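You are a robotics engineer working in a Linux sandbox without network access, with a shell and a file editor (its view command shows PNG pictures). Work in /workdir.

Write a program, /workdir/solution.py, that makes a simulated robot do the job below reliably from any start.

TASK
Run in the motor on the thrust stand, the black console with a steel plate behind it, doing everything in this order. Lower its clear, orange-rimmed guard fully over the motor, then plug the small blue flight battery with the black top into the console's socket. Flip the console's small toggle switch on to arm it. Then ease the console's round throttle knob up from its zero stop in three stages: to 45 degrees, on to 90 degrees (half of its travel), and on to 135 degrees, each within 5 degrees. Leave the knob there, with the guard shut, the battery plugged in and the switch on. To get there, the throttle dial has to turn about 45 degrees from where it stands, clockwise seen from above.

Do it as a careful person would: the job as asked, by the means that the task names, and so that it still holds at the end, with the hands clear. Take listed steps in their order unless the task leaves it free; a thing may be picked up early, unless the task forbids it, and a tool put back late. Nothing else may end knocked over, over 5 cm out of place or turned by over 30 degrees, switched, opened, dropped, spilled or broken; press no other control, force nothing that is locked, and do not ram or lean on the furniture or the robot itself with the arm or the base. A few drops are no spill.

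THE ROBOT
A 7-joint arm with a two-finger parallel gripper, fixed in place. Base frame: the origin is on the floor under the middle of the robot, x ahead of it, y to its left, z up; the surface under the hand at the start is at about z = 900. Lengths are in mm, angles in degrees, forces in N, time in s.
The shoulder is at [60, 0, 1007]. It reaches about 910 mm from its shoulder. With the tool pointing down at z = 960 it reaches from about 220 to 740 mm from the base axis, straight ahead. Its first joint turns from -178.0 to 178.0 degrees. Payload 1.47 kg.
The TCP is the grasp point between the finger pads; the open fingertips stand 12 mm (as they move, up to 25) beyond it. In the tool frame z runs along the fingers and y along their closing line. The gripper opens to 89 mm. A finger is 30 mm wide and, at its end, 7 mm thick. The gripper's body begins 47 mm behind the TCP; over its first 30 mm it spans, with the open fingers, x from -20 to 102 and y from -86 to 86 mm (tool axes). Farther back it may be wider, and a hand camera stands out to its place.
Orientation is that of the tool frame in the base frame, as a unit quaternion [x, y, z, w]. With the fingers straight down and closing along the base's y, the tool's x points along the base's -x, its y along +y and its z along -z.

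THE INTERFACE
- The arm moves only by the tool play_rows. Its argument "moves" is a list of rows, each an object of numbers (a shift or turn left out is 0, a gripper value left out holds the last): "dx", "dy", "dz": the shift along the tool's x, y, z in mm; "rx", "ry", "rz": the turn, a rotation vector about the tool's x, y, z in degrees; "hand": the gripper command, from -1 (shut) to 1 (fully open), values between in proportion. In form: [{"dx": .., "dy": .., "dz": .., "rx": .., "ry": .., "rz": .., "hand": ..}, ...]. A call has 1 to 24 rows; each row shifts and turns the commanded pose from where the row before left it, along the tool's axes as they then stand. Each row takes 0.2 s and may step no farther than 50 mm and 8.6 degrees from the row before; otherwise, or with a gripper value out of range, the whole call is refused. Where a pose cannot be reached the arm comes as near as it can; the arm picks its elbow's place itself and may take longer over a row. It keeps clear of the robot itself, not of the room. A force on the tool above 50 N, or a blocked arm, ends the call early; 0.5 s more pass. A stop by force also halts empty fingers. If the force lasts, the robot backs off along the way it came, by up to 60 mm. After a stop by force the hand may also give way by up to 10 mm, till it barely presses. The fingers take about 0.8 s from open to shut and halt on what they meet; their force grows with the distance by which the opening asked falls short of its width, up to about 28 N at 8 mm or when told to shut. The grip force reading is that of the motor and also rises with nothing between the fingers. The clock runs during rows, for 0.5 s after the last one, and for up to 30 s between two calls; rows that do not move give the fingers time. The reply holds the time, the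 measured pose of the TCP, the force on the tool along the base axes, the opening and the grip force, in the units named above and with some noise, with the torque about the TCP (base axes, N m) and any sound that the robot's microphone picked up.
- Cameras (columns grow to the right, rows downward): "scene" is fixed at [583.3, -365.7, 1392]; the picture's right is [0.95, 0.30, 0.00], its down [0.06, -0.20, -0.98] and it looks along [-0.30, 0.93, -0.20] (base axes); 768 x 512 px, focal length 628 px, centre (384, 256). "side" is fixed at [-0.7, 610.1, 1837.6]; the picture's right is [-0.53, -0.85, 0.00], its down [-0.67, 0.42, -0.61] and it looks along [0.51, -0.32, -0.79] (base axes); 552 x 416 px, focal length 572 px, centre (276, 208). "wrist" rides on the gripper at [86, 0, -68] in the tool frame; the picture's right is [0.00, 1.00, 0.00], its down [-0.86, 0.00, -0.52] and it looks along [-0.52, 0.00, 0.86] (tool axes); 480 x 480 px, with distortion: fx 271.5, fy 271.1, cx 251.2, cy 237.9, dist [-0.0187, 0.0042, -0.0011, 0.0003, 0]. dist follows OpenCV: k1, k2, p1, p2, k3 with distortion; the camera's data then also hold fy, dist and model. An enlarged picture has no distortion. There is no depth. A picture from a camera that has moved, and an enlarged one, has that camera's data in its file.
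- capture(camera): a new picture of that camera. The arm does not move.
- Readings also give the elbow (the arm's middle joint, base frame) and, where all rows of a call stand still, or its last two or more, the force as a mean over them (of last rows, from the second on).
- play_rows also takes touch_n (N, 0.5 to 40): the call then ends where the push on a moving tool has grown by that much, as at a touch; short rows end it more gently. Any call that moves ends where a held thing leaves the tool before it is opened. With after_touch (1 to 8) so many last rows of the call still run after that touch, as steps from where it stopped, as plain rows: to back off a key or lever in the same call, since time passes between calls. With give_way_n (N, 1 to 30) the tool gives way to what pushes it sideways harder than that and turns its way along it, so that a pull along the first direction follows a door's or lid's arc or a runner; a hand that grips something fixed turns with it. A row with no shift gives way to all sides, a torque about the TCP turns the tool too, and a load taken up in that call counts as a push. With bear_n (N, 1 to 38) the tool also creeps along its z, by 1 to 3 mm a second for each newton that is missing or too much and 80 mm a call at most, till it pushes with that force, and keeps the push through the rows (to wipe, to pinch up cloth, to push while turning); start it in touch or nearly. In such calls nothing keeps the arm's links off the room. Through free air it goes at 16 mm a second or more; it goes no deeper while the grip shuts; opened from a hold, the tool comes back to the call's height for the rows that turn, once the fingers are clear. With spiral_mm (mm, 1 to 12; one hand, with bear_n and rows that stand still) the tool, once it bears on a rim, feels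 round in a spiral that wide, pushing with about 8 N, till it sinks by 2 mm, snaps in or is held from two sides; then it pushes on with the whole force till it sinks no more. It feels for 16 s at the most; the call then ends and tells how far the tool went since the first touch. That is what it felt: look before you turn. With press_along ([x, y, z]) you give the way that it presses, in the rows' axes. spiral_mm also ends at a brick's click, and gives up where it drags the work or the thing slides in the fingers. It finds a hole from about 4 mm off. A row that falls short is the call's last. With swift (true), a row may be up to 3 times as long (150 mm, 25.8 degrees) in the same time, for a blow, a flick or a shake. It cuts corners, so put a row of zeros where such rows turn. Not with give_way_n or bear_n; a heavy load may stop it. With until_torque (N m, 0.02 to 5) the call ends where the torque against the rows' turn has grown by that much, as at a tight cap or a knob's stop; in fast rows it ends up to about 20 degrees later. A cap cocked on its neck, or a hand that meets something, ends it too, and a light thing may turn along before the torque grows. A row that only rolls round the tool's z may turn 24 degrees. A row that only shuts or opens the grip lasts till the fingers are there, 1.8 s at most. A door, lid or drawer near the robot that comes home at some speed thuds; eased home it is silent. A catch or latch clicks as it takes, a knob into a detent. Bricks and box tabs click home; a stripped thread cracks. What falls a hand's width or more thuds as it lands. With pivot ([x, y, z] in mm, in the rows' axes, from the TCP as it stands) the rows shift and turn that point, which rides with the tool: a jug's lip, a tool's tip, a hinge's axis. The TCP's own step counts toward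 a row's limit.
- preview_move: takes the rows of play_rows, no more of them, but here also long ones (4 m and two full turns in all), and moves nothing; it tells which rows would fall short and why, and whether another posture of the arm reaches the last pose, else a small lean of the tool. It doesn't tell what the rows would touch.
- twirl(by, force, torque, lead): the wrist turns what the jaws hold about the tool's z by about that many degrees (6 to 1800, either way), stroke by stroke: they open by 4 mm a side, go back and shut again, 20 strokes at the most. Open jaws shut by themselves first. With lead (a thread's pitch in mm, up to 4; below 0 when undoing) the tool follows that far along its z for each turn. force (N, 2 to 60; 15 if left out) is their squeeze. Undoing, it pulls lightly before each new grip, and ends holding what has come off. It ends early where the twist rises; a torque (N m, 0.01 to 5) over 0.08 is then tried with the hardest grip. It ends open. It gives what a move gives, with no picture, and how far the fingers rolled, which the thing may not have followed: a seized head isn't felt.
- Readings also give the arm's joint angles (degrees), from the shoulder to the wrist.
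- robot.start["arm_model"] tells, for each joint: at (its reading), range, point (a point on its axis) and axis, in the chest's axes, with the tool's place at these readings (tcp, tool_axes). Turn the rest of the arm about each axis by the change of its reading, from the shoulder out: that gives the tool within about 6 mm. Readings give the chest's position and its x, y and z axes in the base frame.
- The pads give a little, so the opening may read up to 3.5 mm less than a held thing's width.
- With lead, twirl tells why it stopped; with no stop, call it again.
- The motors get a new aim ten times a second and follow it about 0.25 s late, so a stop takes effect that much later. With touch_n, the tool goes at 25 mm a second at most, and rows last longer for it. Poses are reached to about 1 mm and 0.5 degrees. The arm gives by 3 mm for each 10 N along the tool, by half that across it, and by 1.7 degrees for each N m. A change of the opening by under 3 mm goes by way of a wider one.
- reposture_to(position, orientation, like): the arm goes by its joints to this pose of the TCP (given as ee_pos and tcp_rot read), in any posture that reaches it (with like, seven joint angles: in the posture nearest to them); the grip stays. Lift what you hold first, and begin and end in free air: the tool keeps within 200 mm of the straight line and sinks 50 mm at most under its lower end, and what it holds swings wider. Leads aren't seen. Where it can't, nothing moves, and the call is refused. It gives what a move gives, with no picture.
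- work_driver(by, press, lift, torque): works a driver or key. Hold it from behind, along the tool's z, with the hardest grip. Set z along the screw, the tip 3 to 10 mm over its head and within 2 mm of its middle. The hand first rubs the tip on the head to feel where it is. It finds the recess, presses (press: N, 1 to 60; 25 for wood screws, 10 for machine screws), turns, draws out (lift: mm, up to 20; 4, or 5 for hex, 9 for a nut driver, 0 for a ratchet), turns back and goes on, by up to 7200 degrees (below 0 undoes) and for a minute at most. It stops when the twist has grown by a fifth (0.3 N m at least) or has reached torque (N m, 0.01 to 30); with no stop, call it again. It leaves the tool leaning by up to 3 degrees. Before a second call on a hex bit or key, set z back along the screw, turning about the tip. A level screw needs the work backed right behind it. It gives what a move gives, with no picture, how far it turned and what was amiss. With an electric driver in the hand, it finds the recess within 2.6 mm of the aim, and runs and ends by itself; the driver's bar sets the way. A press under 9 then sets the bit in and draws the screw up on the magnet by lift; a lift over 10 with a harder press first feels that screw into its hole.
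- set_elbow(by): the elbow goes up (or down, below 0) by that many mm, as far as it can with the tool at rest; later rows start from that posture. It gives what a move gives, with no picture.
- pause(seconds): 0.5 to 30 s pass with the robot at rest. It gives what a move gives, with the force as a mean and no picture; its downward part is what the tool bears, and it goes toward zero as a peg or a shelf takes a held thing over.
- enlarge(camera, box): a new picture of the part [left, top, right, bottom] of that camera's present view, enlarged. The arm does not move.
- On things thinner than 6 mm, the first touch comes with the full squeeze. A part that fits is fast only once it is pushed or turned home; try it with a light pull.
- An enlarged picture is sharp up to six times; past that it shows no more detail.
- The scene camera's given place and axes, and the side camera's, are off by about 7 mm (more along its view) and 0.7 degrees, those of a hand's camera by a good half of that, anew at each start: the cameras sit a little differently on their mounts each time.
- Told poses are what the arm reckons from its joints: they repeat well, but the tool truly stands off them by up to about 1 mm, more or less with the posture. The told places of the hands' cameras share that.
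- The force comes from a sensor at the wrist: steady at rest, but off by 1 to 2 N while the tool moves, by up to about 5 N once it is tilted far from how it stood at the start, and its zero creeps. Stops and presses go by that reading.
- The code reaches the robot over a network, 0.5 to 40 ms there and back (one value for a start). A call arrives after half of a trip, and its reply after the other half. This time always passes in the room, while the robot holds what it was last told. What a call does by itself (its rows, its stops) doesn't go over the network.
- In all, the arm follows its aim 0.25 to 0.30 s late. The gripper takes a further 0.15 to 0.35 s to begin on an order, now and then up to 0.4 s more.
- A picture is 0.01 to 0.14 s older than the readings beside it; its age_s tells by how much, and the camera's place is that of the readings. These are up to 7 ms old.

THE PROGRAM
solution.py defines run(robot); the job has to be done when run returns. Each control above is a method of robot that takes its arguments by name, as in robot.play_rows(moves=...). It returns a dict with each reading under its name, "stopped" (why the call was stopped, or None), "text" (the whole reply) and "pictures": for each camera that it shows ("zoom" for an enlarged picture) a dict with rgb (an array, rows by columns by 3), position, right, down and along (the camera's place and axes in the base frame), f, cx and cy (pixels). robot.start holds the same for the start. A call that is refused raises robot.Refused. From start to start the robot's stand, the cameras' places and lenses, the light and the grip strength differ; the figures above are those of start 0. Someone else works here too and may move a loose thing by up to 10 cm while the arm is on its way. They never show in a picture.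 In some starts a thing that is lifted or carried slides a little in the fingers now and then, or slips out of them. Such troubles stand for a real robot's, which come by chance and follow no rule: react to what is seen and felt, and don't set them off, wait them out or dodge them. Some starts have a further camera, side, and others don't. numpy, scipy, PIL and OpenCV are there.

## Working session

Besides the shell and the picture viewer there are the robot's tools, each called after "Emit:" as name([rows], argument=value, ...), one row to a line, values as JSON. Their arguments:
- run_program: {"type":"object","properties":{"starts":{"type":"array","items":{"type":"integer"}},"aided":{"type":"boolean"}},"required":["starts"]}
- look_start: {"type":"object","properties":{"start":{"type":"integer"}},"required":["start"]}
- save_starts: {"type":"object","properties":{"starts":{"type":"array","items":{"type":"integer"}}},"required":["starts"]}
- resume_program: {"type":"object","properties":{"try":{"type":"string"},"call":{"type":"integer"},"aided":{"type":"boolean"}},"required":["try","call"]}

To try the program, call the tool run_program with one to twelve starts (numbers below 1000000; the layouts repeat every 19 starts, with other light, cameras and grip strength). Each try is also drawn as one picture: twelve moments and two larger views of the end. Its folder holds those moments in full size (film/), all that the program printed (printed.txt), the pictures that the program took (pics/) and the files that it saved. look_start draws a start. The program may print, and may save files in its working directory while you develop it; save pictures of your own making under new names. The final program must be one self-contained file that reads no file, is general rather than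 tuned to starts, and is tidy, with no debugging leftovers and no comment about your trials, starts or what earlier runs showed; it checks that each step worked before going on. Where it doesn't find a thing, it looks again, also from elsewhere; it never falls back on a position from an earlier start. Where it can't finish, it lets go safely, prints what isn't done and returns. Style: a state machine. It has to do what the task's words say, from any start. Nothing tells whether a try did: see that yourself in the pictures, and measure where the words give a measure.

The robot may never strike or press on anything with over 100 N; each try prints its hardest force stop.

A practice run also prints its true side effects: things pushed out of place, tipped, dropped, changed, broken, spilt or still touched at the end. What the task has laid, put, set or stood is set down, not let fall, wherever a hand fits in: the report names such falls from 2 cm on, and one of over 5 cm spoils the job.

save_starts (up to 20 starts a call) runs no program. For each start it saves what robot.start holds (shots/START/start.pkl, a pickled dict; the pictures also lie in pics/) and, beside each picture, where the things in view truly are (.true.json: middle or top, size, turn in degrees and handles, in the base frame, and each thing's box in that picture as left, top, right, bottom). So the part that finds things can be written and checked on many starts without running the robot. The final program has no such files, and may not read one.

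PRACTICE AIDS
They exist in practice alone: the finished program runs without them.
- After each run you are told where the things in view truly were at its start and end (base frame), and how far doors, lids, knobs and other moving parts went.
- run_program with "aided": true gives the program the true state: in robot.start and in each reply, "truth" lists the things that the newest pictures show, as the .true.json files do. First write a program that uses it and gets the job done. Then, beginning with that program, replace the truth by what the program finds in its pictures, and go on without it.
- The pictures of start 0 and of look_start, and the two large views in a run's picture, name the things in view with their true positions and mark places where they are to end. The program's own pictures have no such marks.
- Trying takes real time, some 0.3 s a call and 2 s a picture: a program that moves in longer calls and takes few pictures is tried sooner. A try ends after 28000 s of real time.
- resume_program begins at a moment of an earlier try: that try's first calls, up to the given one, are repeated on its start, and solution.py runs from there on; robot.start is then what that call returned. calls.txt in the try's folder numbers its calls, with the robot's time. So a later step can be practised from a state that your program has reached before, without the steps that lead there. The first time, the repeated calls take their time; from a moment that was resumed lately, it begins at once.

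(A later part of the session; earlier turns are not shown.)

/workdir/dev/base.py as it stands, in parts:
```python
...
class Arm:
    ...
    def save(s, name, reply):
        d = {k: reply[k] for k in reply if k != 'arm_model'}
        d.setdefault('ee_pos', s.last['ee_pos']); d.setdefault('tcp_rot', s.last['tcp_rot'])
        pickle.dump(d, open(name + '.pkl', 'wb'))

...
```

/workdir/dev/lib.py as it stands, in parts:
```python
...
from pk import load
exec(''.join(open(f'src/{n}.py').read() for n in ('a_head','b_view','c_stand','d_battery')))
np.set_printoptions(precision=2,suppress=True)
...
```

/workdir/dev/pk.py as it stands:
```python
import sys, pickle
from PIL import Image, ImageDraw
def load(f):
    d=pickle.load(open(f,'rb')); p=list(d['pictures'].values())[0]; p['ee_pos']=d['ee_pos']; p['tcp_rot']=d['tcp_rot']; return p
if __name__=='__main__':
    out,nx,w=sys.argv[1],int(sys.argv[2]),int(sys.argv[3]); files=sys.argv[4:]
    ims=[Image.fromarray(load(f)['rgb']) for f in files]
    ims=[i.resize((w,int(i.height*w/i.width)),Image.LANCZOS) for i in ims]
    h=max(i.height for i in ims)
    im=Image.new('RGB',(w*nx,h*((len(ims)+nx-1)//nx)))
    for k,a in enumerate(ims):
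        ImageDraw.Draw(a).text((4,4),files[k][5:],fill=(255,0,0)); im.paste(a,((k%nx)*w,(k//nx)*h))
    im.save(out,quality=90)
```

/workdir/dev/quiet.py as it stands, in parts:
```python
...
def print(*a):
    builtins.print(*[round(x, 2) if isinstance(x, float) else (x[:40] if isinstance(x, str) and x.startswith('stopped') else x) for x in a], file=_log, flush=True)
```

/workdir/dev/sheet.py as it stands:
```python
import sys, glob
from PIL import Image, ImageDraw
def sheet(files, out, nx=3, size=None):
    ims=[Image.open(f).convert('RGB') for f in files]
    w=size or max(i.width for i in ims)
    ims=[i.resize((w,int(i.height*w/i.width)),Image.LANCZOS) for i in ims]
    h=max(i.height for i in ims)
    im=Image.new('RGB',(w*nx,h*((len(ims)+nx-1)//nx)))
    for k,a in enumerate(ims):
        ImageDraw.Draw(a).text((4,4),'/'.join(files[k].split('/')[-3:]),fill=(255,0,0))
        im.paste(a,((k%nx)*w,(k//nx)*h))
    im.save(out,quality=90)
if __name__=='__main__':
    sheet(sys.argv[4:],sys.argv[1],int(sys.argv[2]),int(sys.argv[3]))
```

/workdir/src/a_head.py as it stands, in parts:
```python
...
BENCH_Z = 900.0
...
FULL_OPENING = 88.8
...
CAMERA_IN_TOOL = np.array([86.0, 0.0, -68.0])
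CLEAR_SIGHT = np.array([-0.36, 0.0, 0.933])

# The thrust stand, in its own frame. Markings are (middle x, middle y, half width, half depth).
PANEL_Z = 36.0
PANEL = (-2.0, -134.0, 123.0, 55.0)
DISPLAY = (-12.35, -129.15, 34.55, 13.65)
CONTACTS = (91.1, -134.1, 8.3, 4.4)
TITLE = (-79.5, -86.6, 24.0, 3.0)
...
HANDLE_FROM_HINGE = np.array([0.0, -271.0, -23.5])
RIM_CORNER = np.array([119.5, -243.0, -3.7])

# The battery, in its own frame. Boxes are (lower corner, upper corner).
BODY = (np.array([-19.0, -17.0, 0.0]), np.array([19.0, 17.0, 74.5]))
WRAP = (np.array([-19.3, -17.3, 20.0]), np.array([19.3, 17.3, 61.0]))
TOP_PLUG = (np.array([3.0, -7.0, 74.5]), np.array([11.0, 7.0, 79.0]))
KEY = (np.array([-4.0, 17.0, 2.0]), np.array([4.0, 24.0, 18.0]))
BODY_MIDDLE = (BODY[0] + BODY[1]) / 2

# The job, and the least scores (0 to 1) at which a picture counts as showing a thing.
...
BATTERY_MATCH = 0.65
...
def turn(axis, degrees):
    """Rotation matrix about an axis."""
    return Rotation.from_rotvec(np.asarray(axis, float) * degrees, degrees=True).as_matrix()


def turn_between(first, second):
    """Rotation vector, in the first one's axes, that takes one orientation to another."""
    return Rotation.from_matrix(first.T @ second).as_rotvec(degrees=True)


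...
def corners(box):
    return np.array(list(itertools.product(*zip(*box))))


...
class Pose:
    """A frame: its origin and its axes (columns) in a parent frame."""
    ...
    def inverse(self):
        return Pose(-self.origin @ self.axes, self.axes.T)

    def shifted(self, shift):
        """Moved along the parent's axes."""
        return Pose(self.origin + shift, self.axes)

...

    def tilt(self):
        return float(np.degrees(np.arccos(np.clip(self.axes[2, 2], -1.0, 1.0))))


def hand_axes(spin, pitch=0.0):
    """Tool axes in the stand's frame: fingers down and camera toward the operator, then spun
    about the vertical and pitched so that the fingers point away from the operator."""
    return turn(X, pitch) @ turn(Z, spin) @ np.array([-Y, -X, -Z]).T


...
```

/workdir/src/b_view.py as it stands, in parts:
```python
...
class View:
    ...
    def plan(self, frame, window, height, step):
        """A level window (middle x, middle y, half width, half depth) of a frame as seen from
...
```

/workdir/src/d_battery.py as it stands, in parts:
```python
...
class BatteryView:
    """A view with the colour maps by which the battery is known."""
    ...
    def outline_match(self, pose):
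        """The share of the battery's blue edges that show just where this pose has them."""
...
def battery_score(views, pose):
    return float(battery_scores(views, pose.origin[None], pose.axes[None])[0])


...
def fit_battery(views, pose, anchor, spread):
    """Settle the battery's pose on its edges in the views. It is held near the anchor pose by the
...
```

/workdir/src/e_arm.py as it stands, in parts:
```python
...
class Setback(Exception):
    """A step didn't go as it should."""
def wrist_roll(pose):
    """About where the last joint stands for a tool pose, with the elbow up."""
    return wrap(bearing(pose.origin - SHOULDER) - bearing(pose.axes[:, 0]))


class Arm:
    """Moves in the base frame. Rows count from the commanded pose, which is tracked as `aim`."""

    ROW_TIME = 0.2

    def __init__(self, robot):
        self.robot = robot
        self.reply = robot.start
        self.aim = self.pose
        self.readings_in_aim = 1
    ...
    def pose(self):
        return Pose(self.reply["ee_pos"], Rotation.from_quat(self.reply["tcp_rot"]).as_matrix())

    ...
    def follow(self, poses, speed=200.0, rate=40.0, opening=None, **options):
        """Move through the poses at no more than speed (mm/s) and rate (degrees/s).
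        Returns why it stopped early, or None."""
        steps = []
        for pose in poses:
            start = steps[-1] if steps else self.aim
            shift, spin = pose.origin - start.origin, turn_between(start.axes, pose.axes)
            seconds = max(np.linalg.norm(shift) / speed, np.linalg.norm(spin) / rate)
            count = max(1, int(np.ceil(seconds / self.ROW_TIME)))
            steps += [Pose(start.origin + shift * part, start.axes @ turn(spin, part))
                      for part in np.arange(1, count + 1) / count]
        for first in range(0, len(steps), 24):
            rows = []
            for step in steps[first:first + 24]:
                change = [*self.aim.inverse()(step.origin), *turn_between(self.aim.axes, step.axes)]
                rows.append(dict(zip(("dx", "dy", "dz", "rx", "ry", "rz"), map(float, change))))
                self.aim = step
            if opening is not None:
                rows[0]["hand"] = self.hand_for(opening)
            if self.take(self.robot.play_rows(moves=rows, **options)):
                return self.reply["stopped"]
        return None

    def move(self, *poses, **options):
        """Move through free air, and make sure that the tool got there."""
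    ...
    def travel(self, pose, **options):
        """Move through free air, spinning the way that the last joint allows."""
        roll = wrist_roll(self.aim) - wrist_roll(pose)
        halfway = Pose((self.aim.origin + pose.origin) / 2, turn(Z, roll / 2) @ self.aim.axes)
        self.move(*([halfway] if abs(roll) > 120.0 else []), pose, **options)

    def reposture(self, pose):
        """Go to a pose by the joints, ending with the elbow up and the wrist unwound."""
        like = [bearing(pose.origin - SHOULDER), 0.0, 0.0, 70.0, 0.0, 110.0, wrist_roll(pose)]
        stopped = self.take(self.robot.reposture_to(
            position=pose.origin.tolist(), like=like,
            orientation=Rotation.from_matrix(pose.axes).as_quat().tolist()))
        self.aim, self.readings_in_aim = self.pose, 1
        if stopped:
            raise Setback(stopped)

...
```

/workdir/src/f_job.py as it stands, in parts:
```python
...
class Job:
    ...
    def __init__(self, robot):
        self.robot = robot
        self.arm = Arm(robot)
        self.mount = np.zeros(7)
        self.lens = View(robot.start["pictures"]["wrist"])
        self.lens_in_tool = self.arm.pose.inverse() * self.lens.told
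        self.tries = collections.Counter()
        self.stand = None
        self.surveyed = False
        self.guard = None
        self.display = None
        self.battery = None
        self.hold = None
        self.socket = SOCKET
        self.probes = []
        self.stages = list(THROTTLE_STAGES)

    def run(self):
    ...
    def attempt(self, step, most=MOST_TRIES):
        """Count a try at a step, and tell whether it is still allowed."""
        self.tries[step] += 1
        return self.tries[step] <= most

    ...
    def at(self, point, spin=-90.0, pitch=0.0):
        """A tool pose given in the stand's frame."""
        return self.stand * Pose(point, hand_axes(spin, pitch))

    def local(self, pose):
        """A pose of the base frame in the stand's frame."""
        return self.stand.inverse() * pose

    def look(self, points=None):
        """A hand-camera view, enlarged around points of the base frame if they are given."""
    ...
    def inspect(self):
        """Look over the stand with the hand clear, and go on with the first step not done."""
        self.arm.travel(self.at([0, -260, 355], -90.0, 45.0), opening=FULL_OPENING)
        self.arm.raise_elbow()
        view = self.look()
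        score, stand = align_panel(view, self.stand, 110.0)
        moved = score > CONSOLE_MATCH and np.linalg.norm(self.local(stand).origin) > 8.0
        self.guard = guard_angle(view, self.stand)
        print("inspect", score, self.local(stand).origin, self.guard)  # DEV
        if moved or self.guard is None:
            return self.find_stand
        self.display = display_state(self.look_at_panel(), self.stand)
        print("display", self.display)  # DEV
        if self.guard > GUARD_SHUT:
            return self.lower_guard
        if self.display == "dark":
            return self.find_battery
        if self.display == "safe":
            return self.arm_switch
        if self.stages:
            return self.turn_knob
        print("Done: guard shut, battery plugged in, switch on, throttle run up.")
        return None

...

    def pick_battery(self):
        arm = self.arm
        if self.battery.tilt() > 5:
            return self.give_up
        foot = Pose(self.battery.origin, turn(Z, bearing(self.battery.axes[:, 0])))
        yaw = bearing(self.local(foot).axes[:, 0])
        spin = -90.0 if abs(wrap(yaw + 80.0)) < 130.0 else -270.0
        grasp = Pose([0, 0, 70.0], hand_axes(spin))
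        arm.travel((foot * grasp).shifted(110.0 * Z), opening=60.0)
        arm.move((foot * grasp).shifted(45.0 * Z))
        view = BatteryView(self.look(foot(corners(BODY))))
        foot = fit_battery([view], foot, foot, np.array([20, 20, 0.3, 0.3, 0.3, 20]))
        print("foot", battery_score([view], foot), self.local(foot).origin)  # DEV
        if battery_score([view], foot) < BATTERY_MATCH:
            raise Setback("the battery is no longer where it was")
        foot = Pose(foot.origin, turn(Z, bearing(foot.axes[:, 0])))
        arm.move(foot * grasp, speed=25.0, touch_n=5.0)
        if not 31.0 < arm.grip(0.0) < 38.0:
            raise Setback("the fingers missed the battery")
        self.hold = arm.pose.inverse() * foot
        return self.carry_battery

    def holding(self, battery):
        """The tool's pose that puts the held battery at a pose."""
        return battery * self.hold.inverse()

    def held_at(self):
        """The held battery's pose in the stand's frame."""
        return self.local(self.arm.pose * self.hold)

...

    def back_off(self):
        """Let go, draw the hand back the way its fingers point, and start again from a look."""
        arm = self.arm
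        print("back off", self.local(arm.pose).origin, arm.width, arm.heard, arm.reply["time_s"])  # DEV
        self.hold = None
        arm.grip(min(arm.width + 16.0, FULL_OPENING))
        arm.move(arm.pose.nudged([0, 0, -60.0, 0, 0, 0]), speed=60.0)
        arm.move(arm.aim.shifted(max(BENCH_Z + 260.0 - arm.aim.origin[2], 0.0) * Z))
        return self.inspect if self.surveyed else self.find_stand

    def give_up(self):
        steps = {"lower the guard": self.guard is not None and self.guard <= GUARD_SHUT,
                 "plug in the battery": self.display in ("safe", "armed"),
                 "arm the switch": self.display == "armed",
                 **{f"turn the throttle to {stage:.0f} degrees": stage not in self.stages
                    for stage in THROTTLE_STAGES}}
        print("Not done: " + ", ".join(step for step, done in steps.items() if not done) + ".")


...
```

```bash
cd /workdir && python3 - <<'EOF'
p='/workdir/src/a_head.py'
s=open(p).read()
s=s.replace('''CLEAR_SIGHT = np.array([-0.36, 0.0, 0.933])
''','''CLEAR_SIGHT = np.array([-0.36, 0.0, 0.933])

# The hand round the battery, as boxes (lower corner, upper corner) in the tool's frame.
FINGER_BOXES = (((-15, 17, -15), (15, 37, 24)), ((-15, -37, -15), (15, -17, 24)))
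HAND_BOXES = (((-15, -60, -47), (15, 60, -15)), ((-20, -86, -77), (102, 86, -47)),
              ((-50, -60, -220), (110, 60, -77)))
''')
s=s.replace('''RIM_CORNER = np.array([119.5, -243.0, -3.7])
''','''RIM_CORNER = np.array([119.5, -243.0, -3.7])
FIXTURES = {"bench": ((-2000, -2000, -500), (2000, 2000, 0)),
            "console": ((-125, -190, 0), (125, -78, 36)),
            "socket": ((66, -157, 0), (116, -111, 47)),
            "switch": ((35, -165, 0), (47, -139, 66)),
            "knob": ((-98, -168, 0), (-73, -144, 52)),
            "shut guard": ((-125, -78, 0), (125, 190, 123)),
            "its handle": ((-52, -102, 89), (52, -78, 100))}
''')
s=s.replace("# The battery, in its own frame. Boxes are (lower corner, upper corner).","# The battery, in its own frame.")
open(p,'w').write(s)

open('/workdir/src/e_arm.py','a').write('')
p='/workdir/src/e_arm.py'
s=open(p).read()
s=s.replace('''class Arm:
''','''def row_between(start, end):
    change = [*start.inverse()(end.origin), *turn_between(start.axes, end.axes)]
    return dict(zip(("dx", "dy", "dz", "rx", "ry", "rz"), map(float, change)))


class Arm:
''')
s=s.replace('''            start = steps[-1] if steps else self.aim
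            shift, spin = pose.origin - start.origin, turn_between(start.axes, pose.axes)
            seconds = max(np.linalg.norm(shift) / speed, np.linalg.norm(spin) / rate)
            count = max(1, int(np.ceil(seconds / self.ROW_TIME)))
            steps += [Pose(start.origin + shift * part, start.axes @ turn(spin, part))
                      for part in np.arange(1, count + 1) / count]
''','''            steps += steps_between(steps[-1] if steps else self.aim, pose,
                                   speed * self.ROW_TIME, rate * self.ROW_TIME)
''')
s=s.replace('''                change = [*self.aim.inverse()(step.origin), *turn_between(self.aim.axes, step.axes)]
                rows.append(dict(zip(("dx", "dy", "dz", "rx", "ry", "rz"), map(float, change))))
''','''                rows.append(row_between(self.aim, step))
''')
s=s.replace('''    def reposture(self, pose):''','''    def reaches(self, poses):
        """Whether the arm can go through the poses from where it stands."""
        rows = list(map(row_between, [self.aim, *poses], poses))
        return "fall short" not in self.robot.preview_move(moves=rows)["text"]

    def reposture(self, pose):''')
open(p,'w').write(s)

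p='/workdir/src/a_head.py'
s=open(p).read()
s=s.replace('''def hand_axes(''','''def steps_between(start, end, stride, angle):
    """Evenly spaced poses up to the end, no more than stride (mm) and angle (degrees) apart."""
    shift, spin = end.origin - start.origin, turn_between(start.axes, end.axes)
    count = max(1, int(np.ceil(max(np.linalg.norm(shift) / stride, np.linalg.norm(spin) / angle))))
    return [Pose(start.origin + shift * part, start.axes @ turn(spin, part))
            for part in np.arange(1, count + 1) / count]


def hand_axes(''')
s=s.replace('''    def tilt(self):''','''    def at_height(self, height):
        return Pose([*self.origin[:2], height], self.axes)

    def drawn_back(self, distance):
        """Moved against its own z."""
        return self.shifted(-distance * self.axes[:, 2])

    def tilt(self):''')
open(p,'w').write(s)

open('/workdir/src/d_grasp.py','w').write('''# ---------------------------------------------------------------- planning grasps

def fill(boxes, step):
    """A grid of points through some boxes."""
    return np.array([point for box in boxes for point in itertools.product(
        *(np.linspace(low, high, 2 + int((high - low) / step)) for low, high in zip(*box)))])


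FINGER_POINTS = fill(FINGER_BOXES, 8.0)
HAND_POINTS = fill(HAND_BOXES, 12.0)
BATTERY_POINTS = fill([BODY, KEY], 12.0)


def clearance(points):
    """How far points in the stand's frame keep off the bench and the stand."""
    return min(np.linalg.norm(points - np.clip(points, *box), axis=1).min()
               for box in FIXTURES.values())


def plan_grasps(battery):
    """The ways to take the battery, at a pose in the stand's frame, the best first. Each is the
    tool's pose in the battery's frame before the squeeze and after it, which differ where the
    tool comes in askew to keep off the stand."""
    plans = []
    for spin, lean, skew, depth in itertools.product(
            (-90, -270, 0, -180), (0, -30, 30, -45, 45, -60, 60), (0, -15, 15, -28, 28), (20, 27)):
        straight = lean == 0
        if straight and (spin % 180 == 0 or skew or depth > 20):
            continue
        grip = Pose([0, 0, 50.0], hand_axes(spin) @ turn(Y, lean)).drawn_back(depth)
        approach = Pose([0, 0, 0], turn(Z, skew)) * grip
        tool = battery * approach
        slant = 180.0 - tool.tilt()
        if slant > 56.0:
            continue
        way = [tool, tool.drawn_back(20.0), tool.drawn_back(45.0)]
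        room = min(clearance(pose(HAND_POINTS)) for pose in way)
        if room > 3.0 and min(clearance(pose(FINGER_POINTS)) for pose in way) > 1.5:
            merit = (100.0 * straight + (spin == -90) + 0.6 * min(room, 45.0)
                     - 0.2 * (slant + abs(lean)) - 0.5 * abs(skew) - 0.5 * depth)
            plans.append((merit, approach, grip))
    return [plan[1:] for plan in sorted(plans, key=lambda plan: -plan[0])]


def plan_set_downs(tool, hold, spots):
    """The ways, in the stand's frame, to stand the held battery on the bench at one of the spots,
    the best first. Each is a list of tool poses that ends with the battery on the bench."""
    plans = []
    lifted = tool.at_height(max(tool.origin[2] + 30.0, 150.0))
    for spot, yaw in itertools.product(spots, np.arange(0.0, 360.0, 30.0)):
        down = Pose([*spot[:2], 0.0], turn(Z, yaw)) * hold.inverse()
        over = down.at_height(lifted.origin[2])
        way = [lifted, Pose(over.origin, lifted.axes), over, down]
        swept = [pose for leg in zip(way[:2], way[1:3]) for pose in steps_between(*leg, 40.0, 20.0)]
        room = min(clearance(pose(HAND_POINTS)) for pose in (*swept, down, down.drawn_back(60.0)))
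        if room > 8.0 and clearance((down * hold).at_height(20.0)(BATTERY_POINTS)) > 15.0:
            angle = np.linalg.norm(turn_between(tool.axes, down.axes))
            plans.append((30.0 * down.axes[1, 2] + 0.5 * min(room, 45.0) - 0.1 * angle, way))
    return [way for _, way in sorted(plans, key=lambda plan: -plan[0])]


''')

p='/workdir/src/f_job.py'
s=open(p).read()
a=s.index('    def pick_battery(self):'); b=s.index('    def holding(self, battery):')
new='''    def choose_grasp(self):
        """Bring the hand over the battery for the best grasp that the arm can make."""
        arm = self.arm
        for approach, grip in plan_grasps(self.local(self.battery))[:12]:
            tool = self.battery * approach
            if is_straight(grip):
                if abs(wrist_roll(tool)) < 165.0:
                    arm.travel(tool.drawn_back(110.0), opening=60.0)
                    return approach, grip
                continue
            high = self.stand.origin[2] + 300.0
            arm.move(arm.aim.at_height(high), opening=60.0)
            try:
                arm.reposture(tool.drawn_back(45.0).at_height(high))
            except self.robot.Refused:
                continue
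            if arm.reaches([tool.drawn_back(45.0), tool, tool.shifted(120.0 * Z)]):
                return approach, grip
        raise Setback("the battery lies where the hand can't take it")

    def pick_battery(self):
        """Take the battery, after a last look from close by."""
        arm = self.arm
        approach, grip = self.choose_grasp()
        print("grasp", approach.origin, turn_between(hand_axes(-90), grip.axes), arm.reply["joint angles"])  # DEV
        arm.move((self.battery * approach).drawn_back(45.0), speed=120.0)
        view = BatteryView(self.look(self.battery(corners(BODY))))
        vertical = abs(self.battery.axes[2]) > 0.7
        spread = np.where(np.r_[vertical, ~vertical], 0.3, 20.0)
        battery = fit_battery([view], self.battery, self.battery, spread)
        print("foot", battery_score([view], battery), view.outline_match(battery), self.local(battery).origin)  # DEV
        if max(battery_score([view], battery), view.outline_match(battery)) < BATTERY_MATCH:
            raise Setback("the battery is no longer where it was")
        arm.move((battery * approach).drawn_back(45.0), battery * approach, speed=25.0, touch_n=5.0)
        if not 31.0 < arm.grip(0.0) < 42.0:
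            raise Setback("the fingers missed the battery")
        self.hold = grip.inverse()
        if self.local(battery(BODY_MIDDLE))[2] < 45.0:
            self.free_spots.append(self.local(battery(BODY_MIDDLE)))
        return self.carry_battery if is_straight(grip) else self.set_battery_down

    def set_battery_down(self):
        """Stand the held battery on the bench, where the bench is known to be free."""
        arm = self.arm
        ways = ([self.stand * pose for pose in way]
                for way in plan_set_downs(self.local(arm.aim), self.hold, self.free_spots))
        way = next(filter(arm.reaches, ways), None)
        if way is None:
            raise Setback("there is no way to stand the battery on the bench")
        print("set down", self.local(way[-1]).origin, self.local(way[-1]).axes[:, 2], self.local(way[-1]).axes[:, 0])  # DEV
        arm.move(*way[:-1], way[-1].shifted(25.0 * Z), speed=70.0, rate=25.0)
        self.let_battery_go(35.0)
        return self.inspect

    def let_battery_go(self, depth):
        """Lower the held battery till it touches, open the fingers and draw them back."""
        arm = self.arm
        s = arm.follow([arm.aim.shifted(-depth * Z)], speed=12.0, touch_n=3.0)
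        print("lowered", s, self.held_at().origin, arm.reply["joint angles"])  # DEV
        arm.grip(60.0)
        self.hold = None
        arm.move(arm.aim.drawn_back(60.0), speed=60.0)
        self.rise()

    def rise(self):
        self.arm.move(self.arm.aim.at_height(max(self.arm.aim.origin[2], BENCH_Z + 280.0)))

'''
s=s[:a]+new+s[b:]
s=s.replace('''    def local(self, pose):
        """A pose of the base frame in the stand's frame."""
        return self.stand.inverse() * pose
''','''    def local(self, place):
        """A pose or a point of the base frame in the stand's frame."""
        return self.stand.inverse() * place if isinstance(place, Pose) else self.stand.inverse()(place)
''')
s=s.replace("        self.probes = []\n","        self.probes = []\n        self.free_spots = []\n")
a=s.index('    def back_off(self):'); b=s.index('    def give_up(self):')
s=s[:a]+'''    def back_off(self):
        """Get the hand empty and clear, and start again from a look."""
        arm = self.arm
        print("back off", self.local(arm.pose).origin, arm.width, arm.heard, arm.reply["time_s"])  # DEV
        if self.hold is not None and arm.width > 25.0:
            if self.attempt("set the battery down", 2):
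                return self.set_battery_down
            self.let_battery_go(self.local(arm.pose).origin[2])
        else:
            self.hold = None
            arm.grip(min(arm.width + 16.0, FULL_OPENING))
            arm.move(arm.pose.drawn_back(60.0), speed=60.0)
            self.rise()
        self.tangled = True
        return self.inspect if self.surveyed else self.find_stand

'''+s[b:]
s=s.replace('''        self.arm.travel(self.at([0, -260, 355], -90.0, 45.0), opening=FULL_OPENING)
''','''        overview = self.at([0, -260, 355], -90.0, 45.0)
        if self.tangled:
            self.arm.reposture(overview)
            self.tangled = False
        self.arm.travel(overview, opening=FULL_OPENING)
''')
s=s.replace("        self.surveyed = False\n        self.guard = None","        self.surveyed = False\n        self.tangled = False\n        self.guard = None")
s=s.replace("        self.let_battery_go(35.0)\n","        self.let_battery_go(35.0)\n        self.tangled = True\n")
open(p,'w').write(s)
p='/workdir/src/d_grasp.py'
s=open(p).read()
s=s.replace('''def plan_grasps(battery):''','''def is_straight(grip):
    """Whether the fingers point along the battery, as they must to plug it in."""
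    return grip.tilt() > 175.0


def plan_grasps(battery):''')
open(p,'w').write(s)
p='/workdir/dev/lib.py'
s=open(p).read()
s=s.replace("'d_battery')","'d_battery','d_grasp')")
open(p,'w').write(s)
EOF
cat > dev/t_plan.py <<'EOF'
exec(open('dev/lib.py').read())
np.set_printoptions(precision=1,suppress=True)
print(len(HAND_POINTS),len(FINGER_POINTS))
def rest(x,y,floor,R,yaw):
    A=turn(Z,yaw)@R; h=floor-((corners(BODY)-BODY_MIDDLE)@A.T)[:,2].min(); return Pose(np.array([x,y,h])-A@BODY_MIDDLE,A)
for name,b in (('home',rest(169,-230,0,np.eye(3),0)),('by guard',rest(169,-130,0,np.eye(3),0)),('by guard 90',rest(169,-130,0,np.eye(3),80)),('socket',rest(91,-134,36,np.eye(3),0)),
   ('lying',rest(97,-285,0,turn(X,-97),0)),('lying by console',rest(60,-220,0,turn(Y,90),0)),('lying right',rest(175,-140,0,turn(Y,90),10)),('lying right2',rest(160,-120,0,turn(Y,90),90)),('on console',rest(-10,-135,36,turn(Y,90),0))):
    t=time.time(); P=plan_grasps(b); t1=time.time()-t
    if not P: print(name,'none'); continue
    a,g=P[0]; tool=b*a
    t=time.time(); W=plan_set_downs(tool,g.inverse(),[[169,-230]]); 
    print(name,len(P),round(t1,2),'z',tool.axes[:,2],'x',tool.axes[:,0],'lean',round(180-g.tilt()),'skew',np.linalg.norm(turn_between(a.axes,g.axes)).round(),'|',len(W),round(time.time()-t,2),W[0][-1].axes[:,2] if W else None,W[0][-1].axes[:,0] if W else None)
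EOF
python3 dev/t_plan.py
```

```text
3300 240
home 134 0.52 z [ 0.  0. -1.] x [-1. -0.  0.] lean 0 skew 0.0 | 12 0.09 [ 0.  0. -1.] [-1. -0.  0.]
by guard 80 0.44 z [ 0.  0. -1.] x [1. 0. 0.] lean 0 skew 0.0 | 12 0.11 [ 0.  0. -1.] [1. 0. 0.]
by guard 90 78 0.44 z [ 0.  0. -1.] x [-0.2 -1.   0. ] lean 0 skew 0.0 | 12 0.11 [ 0.  0. -1.] [ 0. -1.  0.]
socket 63 0.48 z [ 0.   0.5 -0.9] x [ 0.  -0.9 -0.5] lean 30 skew 0.0 | 8 0.12 [ 0.   0.5 -0.9] [ 0.  -0.9 -0.5]
lying 4 0.1 z [ 0.  -0.6 -0.8] x [ 0.  -0.8  0.6] lean 60 skew 0.0 | 0 0.13 None None
lying by console none
lying right 9 0.13 z [-0.7 -0.1 -0.7] x [-0.7 -0.1  0.7] lean 45 skew 0.0 | 8 0.13 [ 0.   0.7 -0.7] [ 0.  -0.7 -0.7]
lying right2 none
on console none
```

```bash
cd /workdir && cat > dev/t_hand.py <<'EOF'
exec(open('dev/lib.py').read())
ims=[]
for s in range(0,39):
    d=pickle.load(open(f'shots/{s}/start.pkl','rb')) if False else load(s) if 0 else None
    break
print(sorted(glob.glob('runs/015_start6/film/*'))); print(json.load(open('runs/015_start6/pics/000_scene.json')))
EOF
python3 dev/t_hand.py; python3 dev/sheet.py v/s.png 2 900 runs/015_start6/film/*0[56]*.* runs/015_start2/film/*0[56]*.* 2>&1 | tail -1
```

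```text
['runs/015_start6/film/00_0s.png', 'runs/015_start6/film/01_7s.png', 'runs/015_start6/film/02_24s.png', 'runs/015_start6/film/03_45s.png', 'runs/015_start6/film/04_57s.png', 'runs/015_start6/film/05_69s.png', 'runs/015_start6/film/06_80s.png', 'runs/015_start6/film/07_92s.png', 'runs/015_start6/film/08_106s.png', 'runs/015_start6/film/09_126s.png', 'runs/015_start6/film/10_143s.png', 'runs/015_start6/film/11_153s.png']
{'position': [-360.1, 513.3, 1330.9], 'right': [-0.2596, -0.9657, 0.0], 'down': [-0.1607, 0.0432, -0.9861], 'along': [0.9523, -0.256, -0.1664], 'f': 553.7, 'cx': 384.0, 'cy': 256.0, 'age_s': 0.05}
```

```bash
cd /workdir && python3 - <<'EOF'
from PIL import Image
import glob
fs=sorted(glob.glob('runs/015_start2/film/*'))
ims=[Image.open(fs[k]).convert('RGB') for k in (0,5,6,9)]
print(ims[0].size)
W=Image.new('RGB',(1800,700))
w,h=ims[0].size
for i,im in enumerate(ims):
    box=[(.47,0,.83,.62),(.4,.3,.7,.95),(.35,.3,.65,.95),(.25,.25,.55,.9)][i]
    W.paste(im.crop((box[0]*w,box[1]*h,box[2]*w,box[3]*h)).resize((450,650),Image.LANCZOS),(450*i,0))
W.crop((0,0,1800,650)).save('v/s.png')
EOF
```

```text
(640, 400)
```

View /workdir/v/s.png

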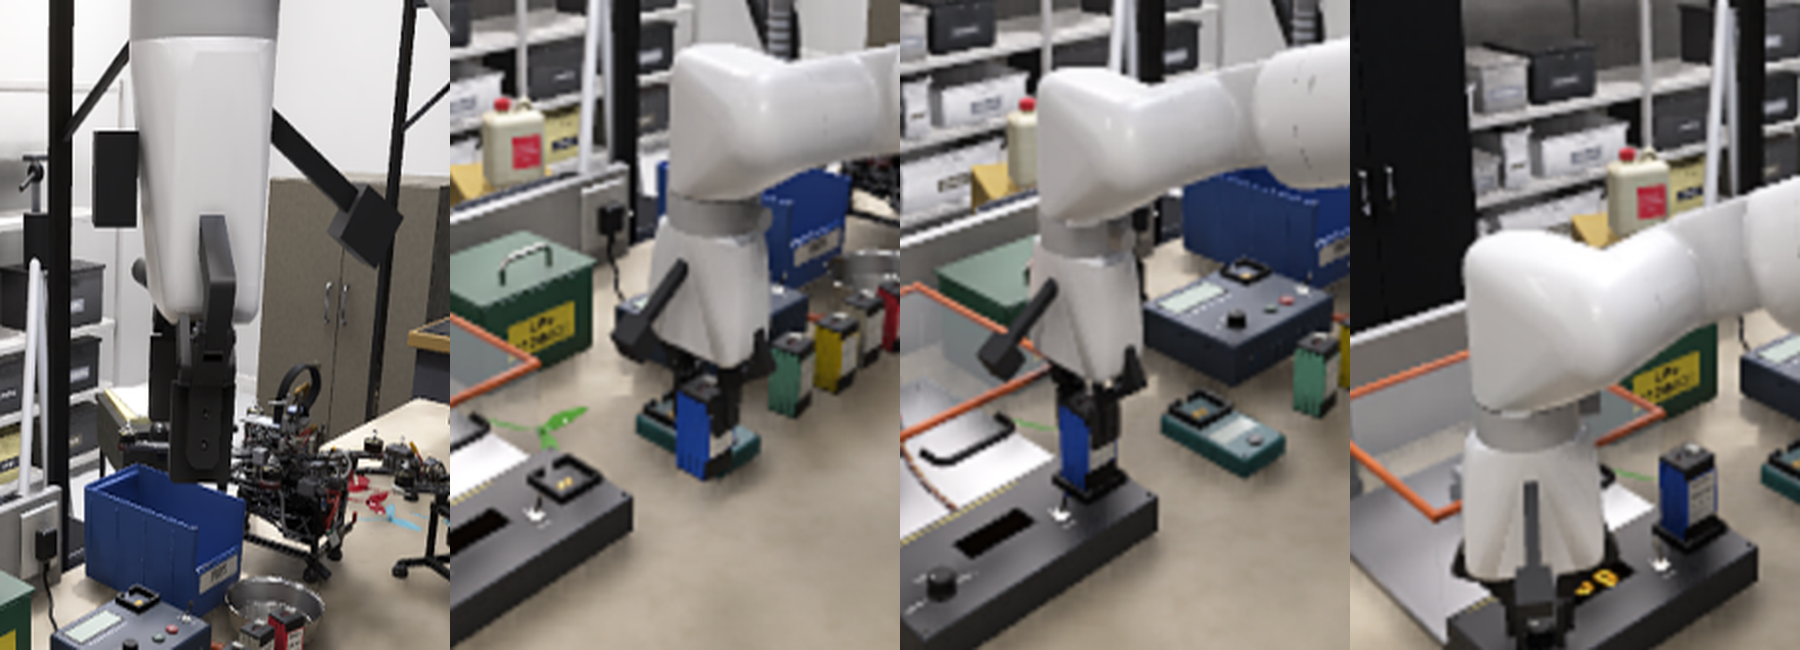

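```bash
cd /workdir && ls -la . src dev && cat dev/build.sh && wc -l src/*.py && cat src/a_head.py
```

```text
.:
total 96
drwxr-xr-x 10 agent agent  4096 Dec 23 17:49 .
drwxr-xr-x 22 root  root   4096 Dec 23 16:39 ..
drwxr-xr-x  2 agent agent  4096 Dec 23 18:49 __pycache__
drwxr-xr-x  2 agent agent  4096 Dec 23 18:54 dev
drwxr-xr-x  2 agent agent  4096 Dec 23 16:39 pics
drwxr-xr-x 36 agent agent  4096 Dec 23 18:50 runs
drwxr-xr-x 41 agent agent  4096 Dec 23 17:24 shots
-rw-r--r--  1 agent agent 54690 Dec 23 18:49 solution.py
drwxr-xr-x  2 agent agent  4096 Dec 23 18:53 src
drwxr-xr-x  3 agent agent  4096 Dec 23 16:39 start0
drwxr-xr-x  2 agent agent  4096 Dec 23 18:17 v

dev:
total 112
drwxr-xr-x  2 agent agent  4096 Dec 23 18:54 .
drwxr-xr-x 10 agent agent  4096 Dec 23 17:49 ..
-rw-r--r--  1 agent agent  1200 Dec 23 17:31 ba.py
-rw-r--r--  1 agent agent  2928 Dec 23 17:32 ba2.py
-rw-r--r--  1 agent agent  3407 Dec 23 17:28 base.py
-rwxr-xr-x  1 agent agent   152 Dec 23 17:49 build.sh
-rw-r--r--  1 agent agent   971 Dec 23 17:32 cal.pkl
-rw-r--r--  1 agent agent  1311 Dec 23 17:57 kin.py
-rw-r--r--  1 agent agent  1508 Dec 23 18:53 lib.py
-rw-r--r--  1 agent agent   976 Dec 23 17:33 meas.py
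-rw-r--r--  1 agent agent  1294 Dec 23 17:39 meas2.py
-rw-r--r--  1 agent agent 10540 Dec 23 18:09 old_job.py
-rw-r--r--  1 agent agent   677 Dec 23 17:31 pk.py
-rw-r--r--  1 agent agent   273 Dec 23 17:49 quiet.py
-rw-r--r--  1 agent agent   630 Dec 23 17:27 sheet.py
-rw-r--r--  1 agent agent  1678 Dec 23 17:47 t_cal.py
-rw-r--r--  1 agent agent   678 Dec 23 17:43 t_con.py
-rw-r--r--  1 agent agent   523 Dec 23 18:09 t_disp.py
-rw-r--r--  1 agent agent  1201 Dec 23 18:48 t_face.py
-rw-r--r--  1 agent agent   275 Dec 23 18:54 t_hand.py
-rw-r--r--  1 agent agent   799 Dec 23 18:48 t_hold.py
-rw-r--r--  1 agent agent  1139 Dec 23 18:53 t_plan.py
-rw-r--r--  1 agent agent   452 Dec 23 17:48 t_rim.py
-rw-r--r--  1 agent agent   905 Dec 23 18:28 x_grid.py
-rw-r--r--  1 agent agent   411 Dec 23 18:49 x_prev.py
-rw-r--r--  1 agent agent   933 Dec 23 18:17 x_push.py

src:
total 84
drwxr-xr-x  2 agent agent  4096 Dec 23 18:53 .
drwxr-xr-x 10 agent agent  4096 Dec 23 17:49 ..
-rw-r--r--  1 agent agent  6238 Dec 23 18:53 a_head.py
-rw-r--r--  1 agent agent  4173 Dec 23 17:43 b_view.py
-rw-r--r--  1 agent agent  9128 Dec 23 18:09 c_stand.py
-rw-r--r--  1 agent agent 12077 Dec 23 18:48 d_battery.py
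-rw-r--r--  1 agent agent  3224 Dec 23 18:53 d_grasp.py
-rw-r--r--  1 agent agent  4633 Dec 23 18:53 e_arm.py
-rw-r--r--  1 agent agent 22226 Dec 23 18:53 f_job.py
#!/bin/bash
cd /workdir; cat src/[a-z]_*.py > solution.py
[ -n "$1" ] && cat "$@" >> solution.py
python3 -m py_compile solution.py && wc -l solution.py
  168 src/a_head.py
   88 src/b_view.py
  183 src/c_stand.py
  222 src/d_battery.py
   66 src/d_grasp.py
  115 src/e_arm.py
  454 src/f_job.py
 1296 total
"""Run in the motor on the thrust stand.

A state machine finds the console, calibrates the hand camera on its markings, lowers the guard,
plugs in the battery, arms the switch and turns the throttle knob up in three stages.

Lengths are in mm, angles in degrees. The stand's frame has its origin on the bench under the
middle of the stand, x to the operator's right, y away from the operator and z up. The battery's
frame has its origin in the middle of its foot, z toward its top and y toward its yellow key.
"""
import collections
import itertools

import cv2
import numpy as np
from scipy.ndimage import gaussian_filter1d, map_coordinates
from scipy.optimize import least_squares
from scipy.spatial.transform import Rotation

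X, Y, Z = np.eye(3)

# The robot.
BENCH_Z = 900.0
SHOULDER = np.array([60.0, 0.0, 1007.0])
FULL_OPENING = 88.8
FINGER_REACH = 25.0
CAMERA_IN_TOOL = np.array([86.0, 0.0, -68.0])
CLEAR_SIGHT = np.array([-0.36, 0.0, 0.933])

# The hand round the battery, as boxes (lower corner, upper corner) in the tool's frame.
FINGER_BOXES = (((-15, 17, -15), (15, 37, 24)), ((-15, -37, -15), (15, -17, 24)))
HAND_BOXES = (((-15, -60, -47), (15, 60, -15)), ((-20, -86, -77), (102, 86, -47)),
              ((-50, -60, -220), (110, 60, -77)))

# The thrust stand, in its own frame. Markings are (middle x, middle y, half width, half depth).
PANEL_Z = 36.0
PANEL = (-2.0, -134.0, 123.0, 55.0)
DISPLAY = (-12.35, -129.15, 34.55, 13.65)
CONTACTS = (91.1, -134.1, 8.3, 4.4)
TITLE = (-79.5, -86.6, 24.0, 3.0)
WARNING = (-1.0, -86.6, 44.0, 3.0)
WORDS = ((-108.2, -156.05, 7.0, 2.0), (-85.55, -133.2, 7.0, 2.0), (-62.7, -156.1, 7.0, 2.0),
         (41.2, -164.5, 6.5, 1.7), (41.2, -139.55, 6.5, 1.3))
SOCKET = np.array([91.1, -134.1, PANEL_Z])
ON_RIM = 7.5
SOCKET_PROBES = ((0, 0), (0, 0), (0, 1.3), (0, -1.3), (1.3, 0), (-1.3, 0), (1.8, 1.8), (-1.8, -1.8),
                 (1.8, -1.8), (-1.8, 1.8), (0, 3), (0, -3), (3, 0), (-3, 0))
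SWITCH_PIVOT = np.array([41.2, -152.0, 39.0])
SWITCH_LEAN = 20.0
KNOB_TOP = np.array([-85.5, -156.05, 52.0])
KNOB_WIDTH = 22.5
HINGE = np.array([0.0, 174.0, 118.0])
HANDLE_FROM_HINGE = np.array([0.0, -271.0, -23.5])
RIM_CORNER = np.array([119.5, -243.0, -3.7])
FIXTURES = {"bench": ((-2000, -2000, -500), (2000, 2000, 0)),
            "console": ((-125, -190, 0), (125, -78, 36)),
            "socket": ((66, -157, 0), (116, -111, 47)),
            "switch": ((35, -165, 0), (47, -139, 66)),
            "knob": ((-98, -168, 0), (-73, -144, 52)),
            "shut guard": ((-125, -78, 0), (125, 190, 123)),
            "its handle": ((-52, -102, 89), (52, -78, 100))}

# The battery, in its own frame.
BODY = (np.array([-19.0, -17.0, 0.0]), np.array([19.0, 17.0, 74.5]))
WRAP = (np.array([-19.3, -17.3, 20.0]), np.array([19.3, 17.3, 61.0]))
TOP_PLUG = (np.array([3.0, -7.0, 74.5]), np.array([11.0, 7.0, 79.0]))
KEY = (np.array([-4.0, 17.0, 2.0]), np.array([4.0, 24.0, 18.0]))
BODY_MIDDLE = (BODY[0] + BODY[1]) / 2

# The job, and the least scores (0 to 1) at which a picture counts as showing a thing.
THROTTLE_STAGES = (45.0, 90.0, 135.0)
KNOB_TOLERANCE = 2.5
GUARD_SHUT = 1.2
CONSOLE_MATCH = 0.55
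BATTERY_MATCH = 0.65
OUTLINE_MATCH = 0.5


# ---------------------------------------------------------------- geometry

def turn(axis, degrees):
    """Rotation matrix about an axis."""
    return Rotation.from_rotvec(np.asarray(axis, float) * degrees, degrees=True).as_matrix()


def turn_between(first, second):
    """Rotation vector, in the first one's axes, that takes one orientation to another."""
    return Rotation.from_matrix(first.T @ second).as_rotvec(degrees=True)


def unit(vector):
    return vector / np.linalg.norm(vector, axis=-1, keepdims=True)


def wrap(degrees):
    return (degrees + 180.0) % 360.0 - 180.0


def bearing(vector):
    return float(np.degrees(np.arctan2(vector[1], vector[0])))


def corners(box):
    return np.array(list(itertools.product(*zip(*box))))


def ramp(values, low, high):
    return np.clip((values - low) / (high - low), 0.0, 1.0)


class Pose:
    """A frame: its origin and its axes (columns) in a parent frame."""

    def __init__(self, origin, axes):
        self.origin = np.array(origin, float)
        self.axes = np.array(axes, float)

    def __call__(self, points):
        return np.asarray(points, float) @ self.axes.T + self.origin

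    def __mul__(self, child):
        return Pose(self(child.origin), self.axes @ child.axes)

    def inverse(self):
        return Pose(-self.origin @ self.axes, self.axes.T)

    def shifted(self, shift):
        """Moved along the parent's axes."""
        return Pose(self.origin + shift, self.axes)

    def nudged(self, change):
        """Moved and turned in its own axes by (shift, rotation vector)."""
        return self * Pose(change[:3], turn(change[3:6], 1.0))

    def at_height(self, height):
        return Pose([*self.origin[:2], height], self.axes)

    def drawn_back(self, distance):
        """Moved against its own z."""
        return self.shifted(-distance * self.axes[:, 2])

    def tilt(self):
        return float(np.degrees(np.arccos(np.clip(self.axes[2, 2], -1.0, 1.0))))


def steps_between(start, end, stride, angle):
    """Evenly spaced poses up to the end, no more than stride (mm) and angle (degrees) apart."""
    shift, spin = end.origin - start.origin, turn_between(start.axes, end.axes)
    count = max(1, int(np.ceil(max(np.linalg.norm(shift) / stride, np.linalg.norm(spin) / angle))))
    return [Pose(start.origin + shift * part, start.axes @ turn(spin, part))
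            for part in np.arange(1, count + 1) / count]


def hand_axes(spin, pitch=0.0):
    """Tool axes in the stand's frame: fingers down and camera toward the operator, then spun
    about the vertical and pitched so that the fingers point away from the operator."""
    return turn(X, pitch) @ turn(Z, spin) @ np.array([-Y, -X, -Z]).T


def looking_at(target, axes, distance):
    """The tool pose that has the target in the clear part of the hand camera's picture."""
    return Pose(target - axes @ (CLEAR_SIGHT * distance + CAMERA_IN_TOOL), axes)


def guard_frame(angle):
    """The guard's frame, at its hinge, in the stand's frame."""
    return Pose(HINGE, turn(X, -angle))
```

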